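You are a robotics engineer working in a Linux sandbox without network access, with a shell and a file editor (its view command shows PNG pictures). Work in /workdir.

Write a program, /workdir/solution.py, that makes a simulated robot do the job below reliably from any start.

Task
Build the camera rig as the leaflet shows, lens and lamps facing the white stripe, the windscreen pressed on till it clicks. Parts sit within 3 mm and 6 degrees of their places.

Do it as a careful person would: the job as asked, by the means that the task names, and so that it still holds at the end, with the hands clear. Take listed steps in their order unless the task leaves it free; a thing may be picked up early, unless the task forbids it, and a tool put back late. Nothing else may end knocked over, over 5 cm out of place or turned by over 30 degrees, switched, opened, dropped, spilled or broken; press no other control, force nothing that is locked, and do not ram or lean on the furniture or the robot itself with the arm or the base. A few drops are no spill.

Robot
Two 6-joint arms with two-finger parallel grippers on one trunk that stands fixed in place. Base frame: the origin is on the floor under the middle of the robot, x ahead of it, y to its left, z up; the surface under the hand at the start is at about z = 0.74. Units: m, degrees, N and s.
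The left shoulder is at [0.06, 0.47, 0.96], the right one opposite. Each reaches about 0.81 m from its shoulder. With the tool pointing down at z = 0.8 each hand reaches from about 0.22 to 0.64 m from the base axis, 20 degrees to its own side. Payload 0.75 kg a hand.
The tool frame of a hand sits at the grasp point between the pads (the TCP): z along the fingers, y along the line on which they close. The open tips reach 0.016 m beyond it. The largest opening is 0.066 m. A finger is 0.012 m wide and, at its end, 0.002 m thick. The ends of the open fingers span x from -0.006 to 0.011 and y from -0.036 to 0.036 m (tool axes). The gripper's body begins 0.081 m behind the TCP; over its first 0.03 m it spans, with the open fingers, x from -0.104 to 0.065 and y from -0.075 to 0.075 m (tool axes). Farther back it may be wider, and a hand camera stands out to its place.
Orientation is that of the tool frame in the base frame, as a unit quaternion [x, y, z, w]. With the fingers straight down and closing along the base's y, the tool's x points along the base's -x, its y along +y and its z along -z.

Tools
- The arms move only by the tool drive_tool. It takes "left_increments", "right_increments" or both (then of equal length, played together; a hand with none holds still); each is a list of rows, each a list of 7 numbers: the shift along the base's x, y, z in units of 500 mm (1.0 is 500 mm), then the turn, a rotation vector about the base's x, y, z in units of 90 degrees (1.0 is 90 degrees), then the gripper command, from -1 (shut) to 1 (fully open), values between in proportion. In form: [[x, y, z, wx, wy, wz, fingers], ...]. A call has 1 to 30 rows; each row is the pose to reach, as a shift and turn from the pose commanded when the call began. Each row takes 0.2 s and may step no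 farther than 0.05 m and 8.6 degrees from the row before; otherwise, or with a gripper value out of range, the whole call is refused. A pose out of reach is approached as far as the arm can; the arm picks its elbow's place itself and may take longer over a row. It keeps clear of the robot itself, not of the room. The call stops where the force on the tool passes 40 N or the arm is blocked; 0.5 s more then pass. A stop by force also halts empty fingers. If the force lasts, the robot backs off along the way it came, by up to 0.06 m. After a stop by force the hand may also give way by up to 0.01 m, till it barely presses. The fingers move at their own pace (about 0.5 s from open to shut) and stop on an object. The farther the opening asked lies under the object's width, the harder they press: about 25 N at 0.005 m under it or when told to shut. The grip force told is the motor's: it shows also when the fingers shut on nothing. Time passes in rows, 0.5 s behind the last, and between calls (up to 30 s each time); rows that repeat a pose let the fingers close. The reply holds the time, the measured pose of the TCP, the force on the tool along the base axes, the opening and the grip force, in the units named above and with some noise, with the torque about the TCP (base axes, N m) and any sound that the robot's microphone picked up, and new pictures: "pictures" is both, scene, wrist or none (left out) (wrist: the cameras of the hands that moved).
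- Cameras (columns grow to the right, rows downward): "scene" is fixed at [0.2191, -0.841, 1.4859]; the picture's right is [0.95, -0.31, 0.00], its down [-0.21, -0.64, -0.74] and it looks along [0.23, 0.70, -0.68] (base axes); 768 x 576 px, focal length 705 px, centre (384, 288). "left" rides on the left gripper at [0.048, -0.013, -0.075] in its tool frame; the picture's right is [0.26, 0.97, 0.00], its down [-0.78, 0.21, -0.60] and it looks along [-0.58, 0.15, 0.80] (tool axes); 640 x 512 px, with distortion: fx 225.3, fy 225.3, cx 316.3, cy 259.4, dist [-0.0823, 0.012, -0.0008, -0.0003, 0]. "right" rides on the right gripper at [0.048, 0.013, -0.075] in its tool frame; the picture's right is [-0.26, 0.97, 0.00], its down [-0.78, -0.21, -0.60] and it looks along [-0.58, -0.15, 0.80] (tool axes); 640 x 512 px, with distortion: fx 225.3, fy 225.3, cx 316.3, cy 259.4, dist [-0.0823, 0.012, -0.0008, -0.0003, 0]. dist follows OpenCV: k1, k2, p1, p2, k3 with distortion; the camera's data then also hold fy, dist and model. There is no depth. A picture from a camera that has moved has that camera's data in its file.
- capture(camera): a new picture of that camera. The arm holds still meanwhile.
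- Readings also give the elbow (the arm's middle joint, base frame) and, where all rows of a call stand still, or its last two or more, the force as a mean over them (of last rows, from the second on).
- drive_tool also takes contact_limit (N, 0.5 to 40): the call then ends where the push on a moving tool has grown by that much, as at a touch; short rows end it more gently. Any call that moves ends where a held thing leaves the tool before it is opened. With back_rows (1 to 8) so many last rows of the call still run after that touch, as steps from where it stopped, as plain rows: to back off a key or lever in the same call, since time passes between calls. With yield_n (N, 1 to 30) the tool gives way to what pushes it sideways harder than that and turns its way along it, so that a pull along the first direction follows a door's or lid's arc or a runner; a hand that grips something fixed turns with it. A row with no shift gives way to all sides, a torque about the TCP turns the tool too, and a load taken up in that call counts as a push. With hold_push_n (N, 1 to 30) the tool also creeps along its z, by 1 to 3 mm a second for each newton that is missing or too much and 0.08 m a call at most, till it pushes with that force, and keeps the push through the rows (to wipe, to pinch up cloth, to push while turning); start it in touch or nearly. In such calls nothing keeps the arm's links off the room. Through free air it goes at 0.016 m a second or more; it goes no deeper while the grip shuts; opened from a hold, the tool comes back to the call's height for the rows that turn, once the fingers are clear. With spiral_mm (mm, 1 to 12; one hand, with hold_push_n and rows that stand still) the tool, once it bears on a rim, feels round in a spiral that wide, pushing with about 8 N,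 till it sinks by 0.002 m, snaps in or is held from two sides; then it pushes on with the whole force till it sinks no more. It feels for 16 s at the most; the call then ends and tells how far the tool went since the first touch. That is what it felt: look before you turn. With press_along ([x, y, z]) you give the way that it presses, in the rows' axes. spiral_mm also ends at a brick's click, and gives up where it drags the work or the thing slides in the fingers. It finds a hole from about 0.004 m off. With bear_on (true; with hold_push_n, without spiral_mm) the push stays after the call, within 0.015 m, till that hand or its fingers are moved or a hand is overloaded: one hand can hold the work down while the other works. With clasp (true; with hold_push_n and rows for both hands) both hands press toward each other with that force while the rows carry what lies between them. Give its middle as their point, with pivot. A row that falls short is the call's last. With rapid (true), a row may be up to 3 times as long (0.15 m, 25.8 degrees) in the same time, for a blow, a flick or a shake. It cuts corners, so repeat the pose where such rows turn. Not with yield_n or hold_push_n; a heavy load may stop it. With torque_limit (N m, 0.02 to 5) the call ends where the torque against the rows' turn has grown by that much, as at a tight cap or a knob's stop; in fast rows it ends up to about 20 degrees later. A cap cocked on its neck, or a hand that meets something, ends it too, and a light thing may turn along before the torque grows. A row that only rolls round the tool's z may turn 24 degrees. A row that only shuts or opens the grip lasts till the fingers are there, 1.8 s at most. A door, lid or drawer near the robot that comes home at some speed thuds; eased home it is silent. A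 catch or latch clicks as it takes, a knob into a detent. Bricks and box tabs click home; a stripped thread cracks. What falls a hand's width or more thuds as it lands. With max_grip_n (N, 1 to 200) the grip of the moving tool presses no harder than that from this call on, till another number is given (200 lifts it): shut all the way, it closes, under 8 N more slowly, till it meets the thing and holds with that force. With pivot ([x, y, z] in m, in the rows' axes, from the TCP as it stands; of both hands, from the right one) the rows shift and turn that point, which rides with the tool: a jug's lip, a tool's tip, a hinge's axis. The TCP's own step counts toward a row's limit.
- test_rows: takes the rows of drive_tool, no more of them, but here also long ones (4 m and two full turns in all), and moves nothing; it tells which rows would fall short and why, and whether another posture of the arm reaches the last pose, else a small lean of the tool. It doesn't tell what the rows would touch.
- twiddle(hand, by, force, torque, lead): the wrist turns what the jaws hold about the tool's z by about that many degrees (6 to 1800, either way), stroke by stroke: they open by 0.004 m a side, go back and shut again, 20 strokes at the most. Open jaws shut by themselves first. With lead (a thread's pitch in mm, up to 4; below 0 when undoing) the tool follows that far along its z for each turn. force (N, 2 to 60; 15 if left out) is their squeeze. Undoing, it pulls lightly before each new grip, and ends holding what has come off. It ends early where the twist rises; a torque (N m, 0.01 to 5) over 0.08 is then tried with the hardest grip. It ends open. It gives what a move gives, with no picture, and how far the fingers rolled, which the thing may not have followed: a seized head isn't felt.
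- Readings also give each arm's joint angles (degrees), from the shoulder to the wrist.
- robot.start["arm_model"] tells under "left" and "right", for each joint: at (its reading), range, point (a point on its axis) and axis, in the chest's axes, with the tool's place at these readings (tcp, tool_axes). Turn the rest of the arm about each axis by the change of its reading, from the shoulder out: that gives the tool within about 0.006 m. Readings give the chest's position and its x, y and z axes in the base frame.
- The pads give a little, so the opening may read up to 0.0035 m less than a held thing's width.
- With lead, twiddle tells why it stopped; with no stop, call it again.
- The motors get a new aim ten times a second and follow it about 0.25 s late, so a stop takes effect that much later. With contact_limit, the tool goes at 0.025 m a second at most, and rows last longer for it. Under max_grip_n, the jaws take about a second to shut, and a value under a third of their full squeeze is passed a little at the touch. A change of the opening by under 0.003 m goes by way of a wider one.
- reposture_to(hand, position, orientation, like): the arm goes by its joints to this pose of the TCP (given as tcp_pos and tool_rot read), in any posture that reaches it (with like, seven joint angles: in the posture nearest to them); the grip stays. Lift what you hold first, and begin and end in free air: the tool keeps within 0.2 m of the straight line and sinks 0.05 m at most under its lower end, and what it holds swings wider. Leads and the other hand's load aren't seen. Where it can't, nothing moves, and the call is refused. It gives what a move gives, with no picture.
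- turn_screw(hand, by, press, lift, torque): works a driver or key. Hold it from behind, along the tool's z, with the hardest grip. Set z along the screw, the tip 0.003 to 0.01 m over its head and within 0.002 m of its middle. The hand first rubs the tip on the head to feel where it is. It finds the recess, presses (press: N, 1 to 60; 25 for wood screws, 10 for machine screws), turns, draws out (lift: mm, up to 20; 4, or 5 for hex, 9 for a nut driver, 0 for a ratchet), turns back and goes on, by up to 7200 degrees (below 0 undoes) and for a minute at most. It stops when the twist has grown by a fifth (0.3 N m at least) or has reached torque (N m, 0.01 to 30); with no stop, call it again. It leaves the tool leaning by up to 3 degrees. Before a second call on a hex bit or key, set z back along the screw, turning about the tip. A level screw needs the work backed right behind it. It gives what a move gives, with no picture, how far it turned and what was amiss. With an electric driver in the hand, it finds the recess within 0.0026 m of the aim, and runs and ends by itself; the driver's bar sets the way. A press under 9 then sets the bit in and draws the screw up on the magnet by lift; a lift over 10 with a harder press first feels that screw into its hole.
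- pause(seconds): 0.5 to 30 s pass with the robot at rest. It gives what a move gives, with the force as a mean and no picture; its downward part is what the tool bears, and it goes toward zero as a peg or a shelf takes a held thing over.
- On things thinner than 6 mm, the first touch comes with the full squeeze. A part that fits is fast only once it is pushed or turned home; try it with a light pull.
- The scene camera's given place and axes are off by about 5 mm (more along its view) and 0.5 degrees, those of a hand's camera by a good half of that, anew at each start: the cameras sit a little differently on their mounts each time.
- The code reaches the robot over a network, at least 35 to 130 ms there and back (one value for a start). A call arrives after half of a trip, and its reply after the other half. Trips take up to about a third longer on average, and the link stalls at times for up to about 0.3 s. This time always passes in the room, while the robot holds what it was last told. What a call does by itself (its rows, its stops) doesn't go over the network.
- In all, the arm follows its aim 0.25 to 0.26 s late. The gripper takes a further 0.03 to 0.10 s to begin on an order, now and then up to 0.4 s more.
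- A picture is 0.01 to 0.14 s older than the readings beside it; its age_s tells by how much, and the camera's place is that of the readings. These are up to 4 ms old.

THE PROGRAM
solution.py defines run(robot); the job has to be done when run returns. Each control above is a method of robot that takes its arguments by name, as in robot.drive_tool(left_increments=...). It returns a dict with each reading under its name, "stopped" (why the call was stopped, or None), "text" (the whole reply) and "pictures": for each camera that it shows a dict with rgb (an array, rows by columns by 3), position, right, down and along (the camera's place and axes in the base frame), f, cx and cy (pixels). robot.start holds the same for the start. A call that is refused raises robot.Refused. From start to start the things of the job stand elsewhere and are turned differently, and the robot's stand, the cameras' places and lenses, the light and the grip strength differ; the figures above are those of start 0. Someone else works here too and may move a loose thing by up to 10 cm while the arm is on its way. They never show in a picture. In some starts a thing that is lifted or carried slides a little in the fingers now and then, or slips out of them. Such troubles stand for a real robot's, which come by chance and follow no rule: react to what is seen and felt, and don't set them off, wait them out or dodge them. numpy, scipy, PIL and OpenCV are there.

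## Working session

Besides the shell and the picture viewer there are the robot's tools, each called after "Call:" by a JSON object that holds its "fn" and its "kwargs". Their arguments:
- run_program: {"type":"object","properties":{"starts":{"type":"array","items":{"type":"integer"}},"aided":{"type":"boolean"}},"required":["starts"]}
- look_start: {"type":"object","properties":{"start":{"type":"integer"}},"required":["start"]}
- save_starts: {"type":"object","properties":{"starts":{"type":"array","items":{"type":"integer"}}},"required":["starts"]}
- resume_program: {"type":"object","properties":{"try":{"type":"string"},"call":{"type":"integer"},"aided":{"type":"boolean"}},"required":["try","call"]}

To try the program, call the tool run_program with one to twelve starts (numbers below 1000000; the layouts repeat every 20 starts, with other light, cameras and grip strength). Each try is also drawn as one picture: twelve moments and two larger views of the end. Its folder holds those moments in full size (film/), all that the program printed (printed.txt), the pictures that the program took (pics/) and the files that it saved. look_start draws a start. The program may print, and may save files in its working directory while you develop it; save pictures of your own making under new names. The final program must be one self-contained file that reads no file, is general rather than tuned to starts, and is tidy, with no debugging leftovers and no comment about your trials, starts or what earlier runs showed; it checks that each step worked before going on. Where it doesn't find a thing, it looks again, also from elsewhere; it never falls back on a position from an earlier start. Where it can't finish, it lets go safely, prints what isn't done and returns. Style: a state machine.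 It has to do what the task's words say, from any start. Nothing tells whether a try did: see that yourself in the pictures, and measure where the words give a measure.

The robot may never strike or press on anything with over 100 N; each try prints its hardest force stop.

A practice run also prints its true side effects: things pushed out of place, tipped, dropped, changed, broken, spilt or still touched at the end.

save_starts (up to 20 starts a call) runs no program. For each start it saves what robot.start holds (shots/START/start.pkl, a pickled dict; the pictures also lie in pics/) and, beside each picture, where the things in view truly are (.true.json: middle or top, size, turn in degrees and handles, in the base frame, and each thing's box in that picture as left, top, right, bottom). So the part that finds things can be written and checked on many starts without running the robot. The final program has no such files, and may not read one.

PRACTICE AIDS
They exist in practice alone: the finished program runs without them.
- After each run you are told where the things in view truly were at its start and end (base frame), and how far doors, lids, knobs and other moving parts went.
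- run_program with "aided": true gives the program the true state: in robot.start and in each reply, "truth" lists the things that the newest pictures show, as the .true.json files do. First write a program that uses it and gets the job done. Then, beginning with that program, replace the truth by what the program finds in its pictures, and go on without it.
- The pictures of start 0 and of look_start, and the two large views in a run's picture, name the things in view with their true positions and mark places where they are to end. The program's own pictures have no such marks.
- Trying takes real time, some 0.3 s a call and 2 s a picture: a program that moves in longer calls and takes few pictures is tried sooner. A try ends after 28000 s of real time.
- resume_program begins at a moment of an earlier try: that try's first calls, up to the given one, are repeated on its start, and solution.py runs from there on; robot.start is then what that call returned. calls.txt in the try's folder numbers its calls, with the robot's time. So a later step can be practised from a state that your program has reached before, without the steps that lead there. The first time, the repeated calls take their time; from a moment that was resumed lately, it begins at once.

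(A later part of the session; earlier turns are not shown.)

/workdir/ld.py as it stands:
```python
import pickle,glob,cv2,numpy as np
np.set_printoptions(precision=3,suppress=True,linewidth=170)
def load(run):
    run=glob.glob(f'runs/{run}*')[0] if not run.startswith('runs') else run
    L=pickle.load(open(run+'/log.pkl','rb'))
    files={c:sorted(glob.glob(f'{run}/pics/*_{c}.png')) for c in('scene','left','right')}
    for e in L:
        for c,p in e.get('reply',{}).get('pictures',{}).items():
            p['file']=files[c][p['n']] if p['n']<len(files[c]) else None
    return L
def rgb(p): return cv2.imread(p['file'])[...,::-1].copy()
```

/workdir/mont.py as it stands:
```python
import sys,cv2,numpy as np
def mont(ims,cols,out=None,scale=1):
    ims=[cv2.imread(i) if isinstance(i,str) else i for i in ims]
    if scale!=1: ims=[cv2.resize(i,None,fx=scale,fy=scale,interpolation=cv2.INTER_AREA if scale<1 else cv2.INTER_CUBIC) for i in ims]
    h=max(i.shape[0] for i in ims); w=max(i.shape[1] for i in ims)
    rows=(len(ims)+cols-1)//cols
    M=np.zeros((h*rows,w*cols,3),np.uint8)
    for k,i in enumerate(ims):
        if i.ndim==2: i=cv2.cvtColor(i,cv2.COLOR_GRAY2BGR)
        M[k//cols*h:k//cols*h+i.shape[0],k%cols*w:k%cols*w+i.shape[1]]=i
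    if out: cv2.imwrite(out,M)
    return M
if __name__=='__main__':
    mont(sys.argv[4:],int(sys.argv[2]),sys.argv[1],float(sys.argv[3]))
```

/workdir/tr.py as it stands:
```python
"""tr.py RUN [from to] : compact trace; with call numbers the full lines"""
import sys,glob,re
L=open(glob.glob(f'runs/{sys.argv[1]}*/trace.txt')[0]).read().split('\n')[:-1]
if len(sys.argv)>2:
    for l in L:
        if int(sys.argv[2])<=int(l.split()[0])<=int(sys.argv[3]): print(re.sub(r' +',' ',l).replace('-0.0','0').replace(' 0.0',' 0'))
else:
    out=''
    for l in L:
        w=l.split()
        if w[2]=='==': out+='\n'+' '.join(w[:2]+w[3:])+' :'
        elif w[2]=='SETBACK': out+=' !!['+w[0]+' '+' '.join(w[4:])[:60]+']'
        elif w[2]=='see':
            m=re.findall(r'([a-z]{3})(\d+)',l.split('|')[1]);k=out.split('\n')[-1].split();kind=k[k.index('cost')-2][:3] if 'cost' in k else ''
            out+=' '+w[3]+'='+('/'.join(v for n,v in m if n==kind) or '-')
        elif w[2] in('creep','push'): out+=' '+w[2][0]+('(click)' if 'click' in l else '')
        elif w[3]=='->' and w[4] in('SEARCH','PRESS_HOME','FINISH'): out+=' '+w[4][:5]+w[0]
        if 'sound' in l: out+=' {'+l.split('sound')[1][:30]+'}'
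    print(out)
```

```bash
cd /workdir; python tr.py 019_start145 140 170 | cut -c1-260
```

```text
140 304 travel 5 seat 0 0 0 0 0 0 | F 0.3 -0.1 -1.7 w 27.5
140 304 see l49 seat 0.5 -0.2 -0.8 1.0 1.9 0 | hol94 mic47
140 304 check -> CHOOSE
140 304 == windscreen windscreen right cost 1.1 seats lean 30>27 w 36
141 308 travel 14 tool -478.2 833.5 -53.8 16.4 20.6 43.1 | F 2.3 0.2 1.7 w 27.5
142 312 travel 12 tool -2.5 -0.3 -54.9 -0.3 -0.4 0 | F -3.4 0 0.8 w 50.0
142 312 see r20 tool -3.2 -1.1 -54.3 -1.3 -0.3 -1.9 | win87
143 314 travel 7 tool 0.1 0.6 -11.9 -0.1 0.4 -0.4 | F -2.8 -0.3 1.5 w 50.0
143 314 see r21 tool -0.1 0.3 -12.0 -0.2 0.4 -0.4 | win74
144 315 creep 2 tool -0.3 -0.2 -0.1 0.2 -0.1 0 | F -3.9 -0.9 1.9 w 50.0
144 315 approach -> GRASP
145 316 grip 2 tool -1.5 0 0.4 0.1 -0.5 -0.1 | F -2.2 0.1 0.5 w 34.0
146 318 travel 7 inhand 1.7 0 -0.5 0 0.5 0.1 | F 0 -0.6 -2.8 w 34.0
146 318 see r22 inhand 1.4 0.1 -0.5 0.1 0.6 -0.6 | win81
146 318 grasp -> CARRY
147 323 travel 15 miss -5.2 -0.1 47.8 0 0.3 0 | F 5.7 8.8 1.2 w 34.0
147 323 see r23 miss -4.5 -0.8 48.2 0.6 1.1 0 | mic43 win79
147 323 carry -> INSERT
148 325 travel 3 miss 0.7 1.6 34.5 0 -0.1 0 | F 5.8 9.0 1.2 w 34.0
148 325 see r24 miss 0.9 1.4 34.4 0.1 0.2 0 | mic43 win80
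149 326 creep 2 miss 0.5 1.7 29.3 0 -0.1 0 | F 3.7 5.6 -0.8 w 34.0
149 326 see r25 miss 1.8 1.4 29.4 0.3 0.9 0 | mic49 win80
150 328 creep 2 miss -0.7 -1.7 27.7 -0.2 0.4 0 | F 3.7 4.9 0.1 w 34.0
151 329 creep 1 miss -0.3 -0.3 25.9 0 0 0 | F 6.0 7.7 1.1 w 34.0
152 330 creep 3 miss -0.4 -0.1 18.6 0 0 0 | F 0.6 0.1 1.7 w 34.0
153 331 push 1 miss -3.7 2.6 11.4 0.6 0.8 0 | F 0.7 -1.2 0.1 w 34.0
153 331 insert -> PRESS_HOME
154 332 slide 2 miss -2.2 0.9 5.7 0.3 0.4 0 | F -0.4 0.5 1.9 w 34.0
155 333 push 1 miss -3.8 2.3 1.5 0.6 0.8 0 | F 1.2 1.7 0.9 w 34.0
156 334 push 2 miss -9.6 7.6 -10.2 2.1 2.5 0 | F 0.3 -0.6 0.5 w 34.0
157 335 push 3 miss -16.3 11.5 -22.1 3.5 4.4 0 | F 1.0 0.7 9.2 w 34.2
158 336 push 2 miss -20.5 14.6 -25.0 4.2 5.3 0 | F 3.0 3.5 20.4 w 34.3
159 337 push 2 miss -29.7 17.9 -33.7 5.5 7.2 0 | F 3.1 2.0 24.1 w 34.3
159 337 SETBACK press_home no click
160 338 push 5 miss -29.9 17.1 -32.9 5.1 7.2 0 | F 3.6 3.4 2.1 w 34.3
161 340 travel 4 miss -31.4 18.5 -9.3 5.2 7.2 0 | F 0.2 0.1 -2.7 w 34.3
161 340 recover -> CARRY
162 342 travel 5 miss -0.9 -0.2 50.5 0.1 0.1 0 | F -5.6 -5.7 -0.5 w 34.3
162 342 see r26 miss -0.2 -1.7 50.7 0.7 0.3 0 | mic40 win39
162 342 SETBACK carry the part has slid in the fingers
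163 343 push 1 miss 2.7 -4.1 60.6 -10.9 -17.8 0 | F 2.2 1.8 0.7 w 34.3
164 345 travel 4 miss 3.4 -3.0 85.5 -10.9 -18.1 0 | F -4.7 -6.1 -1.3 w 34.3
164 345 recover -> CARRY
165 354 travel 12 inhand 0 0 0 0 0 0 | F -0.2 1.0 1.8 w 34.3
165 354 see r27 inhand 1.1 0 3.3 -0.5 -3.7 0.3 | win76
165 354 carry -> SET_DOWN
166 356 slide 7 inhand 1.1 0 3.3 -0.5 -3.7 0.3 | F -2.3 -5.4 20.1 w 34.6
167 357 push 2 inhand 1.1 0 3.3 -0.5 -3.7 0.3 | F 1.8 2.9 4.7 w 34.6
168 358 push 1 inhand 1.1 0 3.3 -0.5 -3.7 0.3 | F 0.5 -0.4 -0.8 w 34.6
169 359 grip 2 tool -3.3 0.3 -2.6 0.5 3.3 -0.2 | F 1.1 2.7 -0.8 w 43.5
170 361 travel 5 tool -4.9 1.2 -56.7 0.4 3.7 -0.3 | F 1.7 5.7 -1.3 w 43.4
170 361 see r28 tool -4.9 1.1 -56.6 0.5 3.7 -0.3 | win23
170 361 set_down -> SEARCH
```

```bash
cd /workdir; python rp.py 019_start145 245 2>&1 | tail -3; cat sv4.py; cat tv.py; cat devhooks.py
```

```text
windscreen: stopped in row 3 (right hand): the held thing left the too
windscreen: stopped in row 4 (left hand): the held thing left the tool
clock 590 calls 246 real 180 cpu 203 mem 305 {'remote': 1, 'windscreen': 13}
"""sv4.py RUN size zoom pics : crops round the part at work"""
from tv import *
import sys
ims=[];size,z=int(sys.argv[2]),int(sys.argv[3])
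for n in sys.argv[4:]:
    run=sys.argv[1]
    if ':' in n: run,n=n.split(':')
    d=snap(run,n.rstrip('-'));W,v=d['world'],d['view'];b=d['part'];kw=dict(mask=False,bodies=[Body('drive',pose(p=(9,9,9)))]) if n[-1]=='-' else {}
    ims.append(crop(W,v,b,size,z,**kw));cv2.putText(ims[-1],n,(4,14),0,.5,(0,255,255),1)
mont(ims,min(len(ims),max(1,1290//ims[0].shape[1])),'v/a.png')
# test helpers on logged runs
import os,time,json,pickle,glob
os.system('python /workdir/build.py')
from lib import *
import lib
from ld import load,rgb
from mont import mont
NAMES={'rig base':'base','camera riser':'riser','video camera':'camera','blue battery':'battery','memory drive':'drive','microphone holder':'holder','pencil microphone':'microphone','shutter remote':'remote','lamp pole':'pole','panel lamp':'lamp','amber filter':'filter','green windscreen':'windscreen'}
def replies(run):
    L=load(run);out=[]
    for e in L:
        r=e.get('reply')
        if r is None: continue
        for c,p in r['pictures'].items(): p['rgb']=rgb(p) if p['file'] else None
        out.append(r)
    return out
def tpose(t):
    k=NAMES[t['name']];R=rot_z(t['yaw']*DEG);p=np.array([*t['centre'][:2],t['foot_top_z'][0]])
    if k=='camera': p+=R@[0,.015,0]
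    return k,pose(R,p)
def truths(R):
    T={}
    for r in R:
        for t in r.get('truth',[]):
            if t['name'] in NAMES and not any(n==t['name'] and norm(np.subtract(c,t['centre']))<.01 for n,c in T): T[(t['name'],tuple(t['centre']))]=t
    B=[tpose(t) for t in T.values() if t['tilt']<5]
    for k,P in list(B):
        if k=='pole':
            n='left rack' if P[1,3]>0.02 else 'right rack';B.append((n,P@pose(p=-np.array(RACK_STOCK[n][0][1])*MM)))
    return B
def draw(W,v,box=None,z=2,mask=True,bodies=None):
    im=(255*(v.rgb[...,::-1]/220.).clip(0,1)**.6).astype(np.uint8)
    if mask: im[v.sight<30]=im[v.sight<30]*[1,.9,.8]+[0,0,25]
    im=cv2.resize(im,None,fx=z,fy=z,interpolation=cv2.INTER_CUBIC)
    for b in bodies or W.bodies:
        o=W.outline(v,b.shape,b.place(),[b])
        if o is None: continue
        for u in (v.project(o.points)+.5)*z-.5: cv2.circle(im,(int(round(u[0])),int(round(u[1]))),1 if z>2 else 0,(0,0,255) if z>2 else (0,255,0),-1)
    return im if box is None else im[box[1]*z:box[3]*z,box[0]*z:box[2]*z]
U=np.repeat([1e3,1/DEG],3)
def snap(run,pic):
    d=pickle.load(open(f'/tmp/snap/{run}/{pic}.pkl','rb'))
    for b in list(d['world'].bodies)+list(d['view'].shares): b.shape=SHAPES[b.kind]
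    v=d['view']
    if not hasattr(v,'sight'): v.sight=d['world'].view(d['name'],dict(rgb=v.rgb,f=v.f,cx=v.centre[0],cy=v.centre[1],dist=v.dist)).sight
    return d
def crop(W,v,b,size=200,z=2,**kw):
    c=v.project(apply(inv(v.camera.place()),b.middle()[None]))[0].round().astype(int);c=c.clip(size//2,np.array(v.size)-size//2)
    return draw(W,v,(c[0]-size//2,c[1]-size//2,c[0]+size//2,c[1]+size//2),z,**kw)
import pickle, time, traceback
U = np.repeat([1e3, 1 / DEG], 3)
class Logged:
    def __init__(self, robot):
        self._r = robot; self.Refused = robot.Refused; self.start = robot.start; self.log = []; self.count = {}; self._t = time.time()
        self.n = 0; self.clock = 0
        self._add('start', {}, robot.start)
    def _add(self, name, kw, r):
        d = dict(r); d['pictures'] = {}
        for c, p in (r.get('pictures') or {}).items():
            d['pictures'][c] = {k: v for k, v in p.items() if k != 'rgb'}
            d['pictures'][c]['n'] = self.count[c] = self.count.get(c, -1) + 1
            p['n'] = self.count[c]
        self.clock = r.get('clock', self.clock)
        self.log.append(dict(call=name, kw=kw, reply=d, t=time.time() - self._t))
    def __getattr__(self, name):
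        def f(**kw):
            self.n += 1
            try: r = getattr(self._r, name)(**kw)
            except self.Refused as e:
                self.log.append(dict(call=name, kw=kw, refused=str(e))); raise
            self._add(name, kw, r); return r
        return f
def f1(v): return ' '.join('%.1f' % x for x in v)
STOP_AFTER = None; MAX_CLOCK = 1500; TRACE = []
def hook(job, robot):
    def note(*a): TRACE.append('%d %.0f ' % (robot.n, robot.clock) + ' '.join(map(str, a)))
    for st in State:
        n = st.name.lower()
        if hasattr(job, n):
            def wrapped(f=getattr(job, n), n=n):
                if robot.clock > MAX_CLOCK or STOP_AFTER in job.built and n == 'choose': return State.DONE
                try: r = f()
                except Setback as e: note('SETBACK', n, e); raise
                if n == 'choose' and job.part: note('==', job.step.name, job.part.kind, job.way.hand, 'cost %.1f' % job.way.cost, 'seats' if job.way.seats else 'stop', 'lean %.0f>%.0f' % tuple(np.arccos(-(T @ job.way.tool)[2, 2]) / DEG for T in (job.part.place(), job.way.target)), 'w %.0f' % (job.way.width * 1e3))
                else: note(n, '->', r.name)
                return r
            setattr(job, n, wrapped)
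    def status():
        if job.part is None or job.part not in job.world.bodies or not job.way: return ''
        if job.holding and job.way.seats and norm(job.miss()[:3]) < .1: return 'miss ' + f1(job.miss() * U)
        if job.holding: return 'inhand ' + f1(gap(job.part.T, inv(job.way.tool)) * U)
        if job.step and job.part.parent is job.built.get(job.step.host, 0): return 'seat ' + f1(job.miss() * U)
        return 'tool ' + f1(gap(inv(job.part.place() @ job.way.tool) @ job.hand.place(), np.eye(4)) * U)
    play = job.driver.play
    def played(commands, look=False, **kw):
        import sys
        try: r = play(commands, look, **kw)
        finally: robot.log[-1]['lead'] = {n: (a.lead.copy(), a.play.copy()) for n, a in job.driver.arms.items()}
        snd = ['sound ' + r['heard']] if r.get('heard') else []
        note(' ', sys._getframe(2 if DROP else 1).f_code.co_name, max(map(len, commands.values())), status(), '| F', f1(r[job.name + '_ft_force']), 'w %.1f' % (r[job.name + '_width'] * 1e3), *snd)
        return r
    job.driver.play = played
    see = job.see
    def seen(reply, *a, **kw):
        v = see(reply, *a, **kw)
        note('    see', job.name[0] + str(reply['pictures'][job.name].get('n')), status(), '|', ' '.join('%s%d' % (b.kind[:3], 100 * s) for b, s in v.shares.items() if b is job.part or s < .4 or job.step and b is job.built.get(job.step.host)))
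        if ON_SEE: ON_SEE(job, v, robot)
        return v
    job.see = seen
    if DROP: dropper(job, robot, note)
def dropper(job, robot, note):
    import sys
    rng = np.random.default_rng(int(abs(robot.start['left_tcp_pos'][0]) * 1e4 + abs(robot.start['pictures']['scene']['position'][0]) * 1e6))
    todo = [s.name for s in STEPS if (rng.random() < DROP if isinstance(DROP, float) else s.name in DROP or s.kind in DROP)] * TIMES
    play = job.driver.play
    def played(commands, look=False, **kw):
        callers = [sys._getframe(i).f_code.co_name for i in range(1, 6)]
        if job.holding and job.step.name in todo and 'carry' in callers and list(commands) == [job.name]:
            todo.remove(job.step.name); arm = job.driver.arms[job.name]; path = commands[job.name]
            k = int(rng.integers(1, min(len(path), 24) + 1)); path = path[np.arange(k + 6).clip(0, min(k, len(path) - 1))]
            rows = arm.rows(path)
            for r in rows[k - 1:k + 2]: r[6] = min(2 * (job.held_width + .008) / FULL_OPENING - 1, 1)
            reply = robot.drive_tool(pictures='none', **{job.name + '_increments': rows}); job.world.read(reply)
            arm.lead, arm.play = np.zeros((2, 6)); note('DROP', job.part.kind, f1(job.part.middle() * 1e3), reply.get('heard'))
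            raise Setback('DROP')
        return play(commands, look, **kw)
    job.driver.play = played
    finish = job.finish; skipped = {s.name for s in STEPS if ONLY and s.kind not in ONLY}
    Job.next_step = property(lambda self: next((s for s in STEPS if s.name not in self.built and s.name not in skipped), None))
    def finished():
        if job.step is None or job.holding: return finish()
        gone = {job.step.name}
        for s in STEPS:
            if s.name in gone or s.host in gone: gone.add(s.name); skipped.add(s.name)
        STOCK[job.step.kind] -= bool(job.world.lacking(job.step.kind))
        note('SETBACK', 'x', 'GIVEN UP', *gone); print('GIVEN UP', job.step.name)
        return State.CHOOSE
    job.finish = finished
ON_SEE = None; DROP = None; TIMES = 1; ONLY = None
def run(robot):
    robot = Logged(robot)
    job = Job(robot); hook(job, robot)
    try: job.run()
    except Exception: print(traceback.format_exc()[-900:])
    finally:
        print('clock %.0f calls %d real %.0f cpu %.0f mem %d' % (robot.clock, robot.n, time.time() - robot._t, time.process_time(), __import__('resource').getrusage(0).ru_maxrss // 1024), dict((k.name if k else k, v) for k, v in job.setbacks.items() if v))
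        pickle.dump(robot.log, open('log.pkl', 'wb')); open('trace.txt', 'w').write('\n'.join(TRACE) + '\n')
    return job
_print = print
def print(*a):
    if not str(a[0]).endswith('DROP'): _print(*(str(x)[:900 if 'Traceback' in str(x) else 200 if str(x)[0] == '{' else 70] for x in a))
```

```bash
cd /workdir; export OMP_NUM_THREADS=1 OPENBLAS_NUM_THREADS=1; python sv4.py 019_start145 160 4 l48 l49 r23 r24 r25 r26
```

```text
(no output)
```

View /workdir/v/a.png

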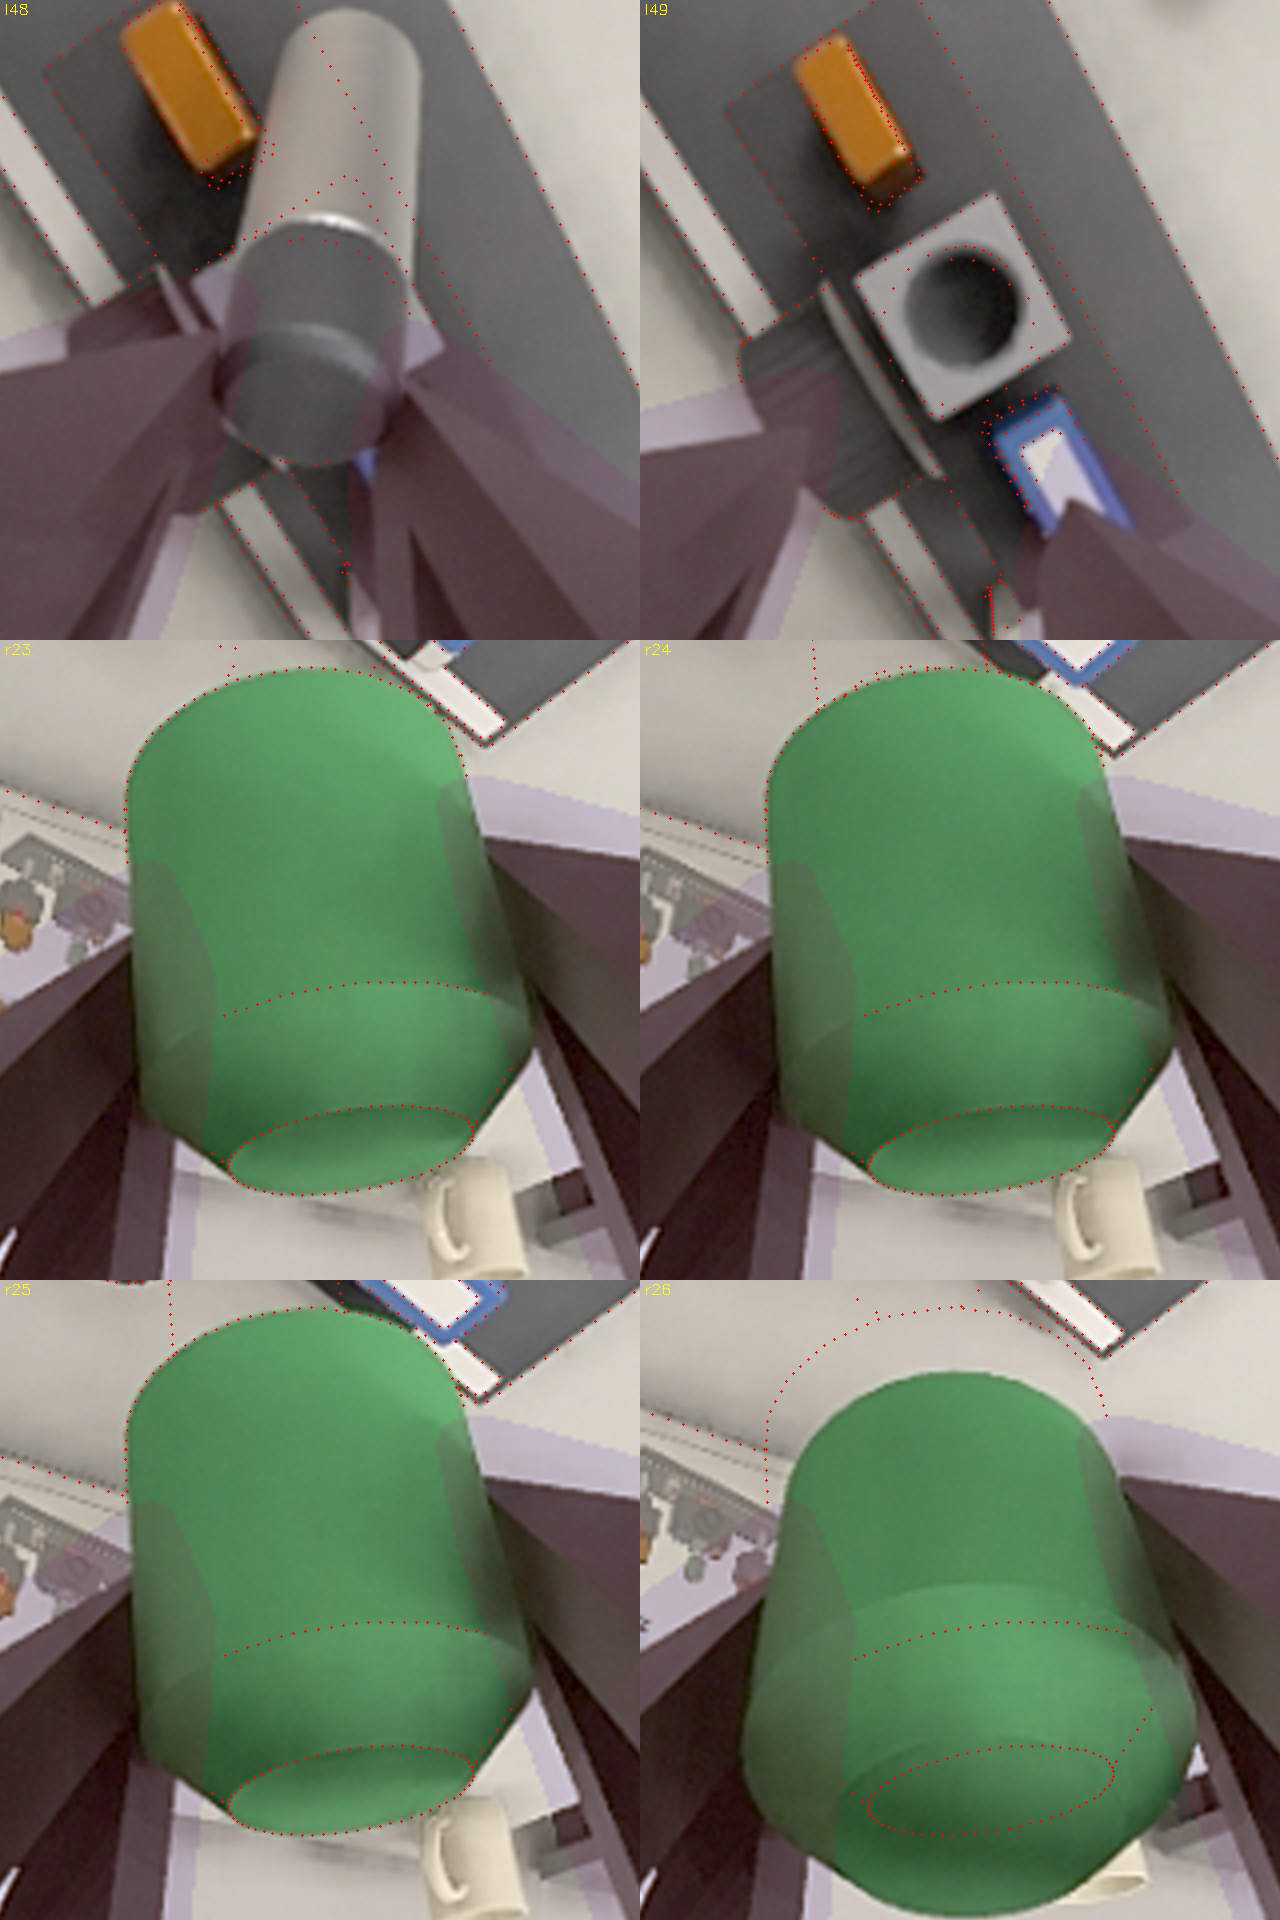

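```bash
cd /workdir; python tr.py 019_start145 122 140 | cut -c1-200; export OMP_NUM_THREADS=1 OPENBLAS_NUM_THREADS=1; python sv4.py 019_start145 200 2 l44 l45 l46 l47 l48 l49
```

```text
122 270 travel 5 seat 0 0 0.3 0 0 0 | F 0.6 -1.4 -2.3 w 36.7
122 270 see l42 seat 0 0.2 0.8 -0.4 -0.3 -0.2 | cam76 hol91
122 270 check -> CHOOSE
122 270 == microphone microphone left cost 0.1 seats lean 10>9 w 20
123 277 travel 11 tool -0.8 -0.1 -56.4 0.1 -0.3 0 | F 4.7 -1.0 -1.4 w 34.3
123 277 see l43 tool 0 0.6 -56.7 0 -0.4 0.7 | mic83
124 280 travel 6 tool 0.1 -0.3 -12.6 -0.2 0.2 0 | F 0.7 0.2 2.9 w 34.3
124 280 see l44 tool 0.3 -0.2 -12.8 -0.3 0.1 -0.1 | mic81
125 281 creep 2 tool 0.6 -1.0 0.4 0.2 -0.3 -0.3 | F -0.1 0.5 1.1 w 34.3
125 281 approach -> GRASP
126 282 grip 2 tool -0.6 -0.9 1.3 0.1 -0.7 0.1 | F 1.0 0.7 3.8 w 18.7
127 284 travel 6 inhand 1.2 0 -1.5 0 0.7 -0.1 | F 0.3 -0.6 -4.4 w 18.7
127 284 see l45 inhand 1.1 0 -1.5 0 0.7 -0.1 | mic30
127 284 grasp -> CARRY
128 289 travel 18 miss 1.6 0.2 42.8 0.2 -0.2 0 | F -5.0 5.4 -2.3 w 18.7
128 289 see l46 miss 2.3 0 42.7 0 0.3 0 | hol55 mic76
128 289 carry -> INSERT
129 291 travel 4 miss -1.4 -0.8 29.7 -0.5 0.3 0 | F 1.0 0.1 2.7 w 18.7
129 291 see l47 miss -1.6 -1.3 28.5 -0.1 0.1 0 | hol59 mic84
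130 293 creep 2 miss 0.8 1.5 17.1 0.3 -0.5 0 | F 2.1 -1.5 1.9 w 18.7
130 293 see l48 miss 0.8 1.8 19.4 0.4 -1.4 0 | hol44 mic62
131 295 creep 2 miss 0.4 1.6 19.2 -0.2 -1.1 0 | F -1.1 1.5 0.3 w 18.7
132 295 creep 1 miss 0.5 1.0 19.0 -0.4 -1.3 0 | F -5.2 3.6 -0.6 w 18.7
133 296 creep 1 miss -0.1 0.3 19.0 -0.6 -1.1 0 | F -4.4 3.9 -0.3 w 18.7
134 297 creep 2 miss -2.1 -2.4 11.7 -1.0 -0.8 0 | F 0.2 -1.5 2.0 w 18.7
135 298 push 1 miss 0.7 -1.5 8.3 -0.8 -1.5 0 | F 3.9 -4.0 2.1 w 18.8
135 298 insert -> PRESS_HOME
136 299 slide 2 miss -0.8 -2.8 3.1 -1.2 -1.3 0 | F 0.3 -1.5 3.3 w 18.8
137 300 slide 1 miss -0.4 -2.6 -0.6 -1.2 -1.3 0 | F 1.1 -1.2 2.8 w 18.7
137 300 press_home -> CHECK
138 301 push 1 miss 0.1 -1.8 -0.5 -0.9 -1.3 0 | F -0.5 0.3 0.1 w 18.7
139 302 grip 2 seat 0 0 0 0 0 0 | F 0.1 -0.6 -0.1 w 27.5
140 304 travel 5 seat 0 0 0 0 0 0 | F 0.3 -0.1 -1.7 w 27.5
140 304 see l49 seat 0.5 -0.2 -0.8 1.0 1.9 0 | hol94 mic47
140 304 check -> CHOOSE
140 304 == windscreen windscreen right cost 1.1 seats lean 30>27 w 36
```

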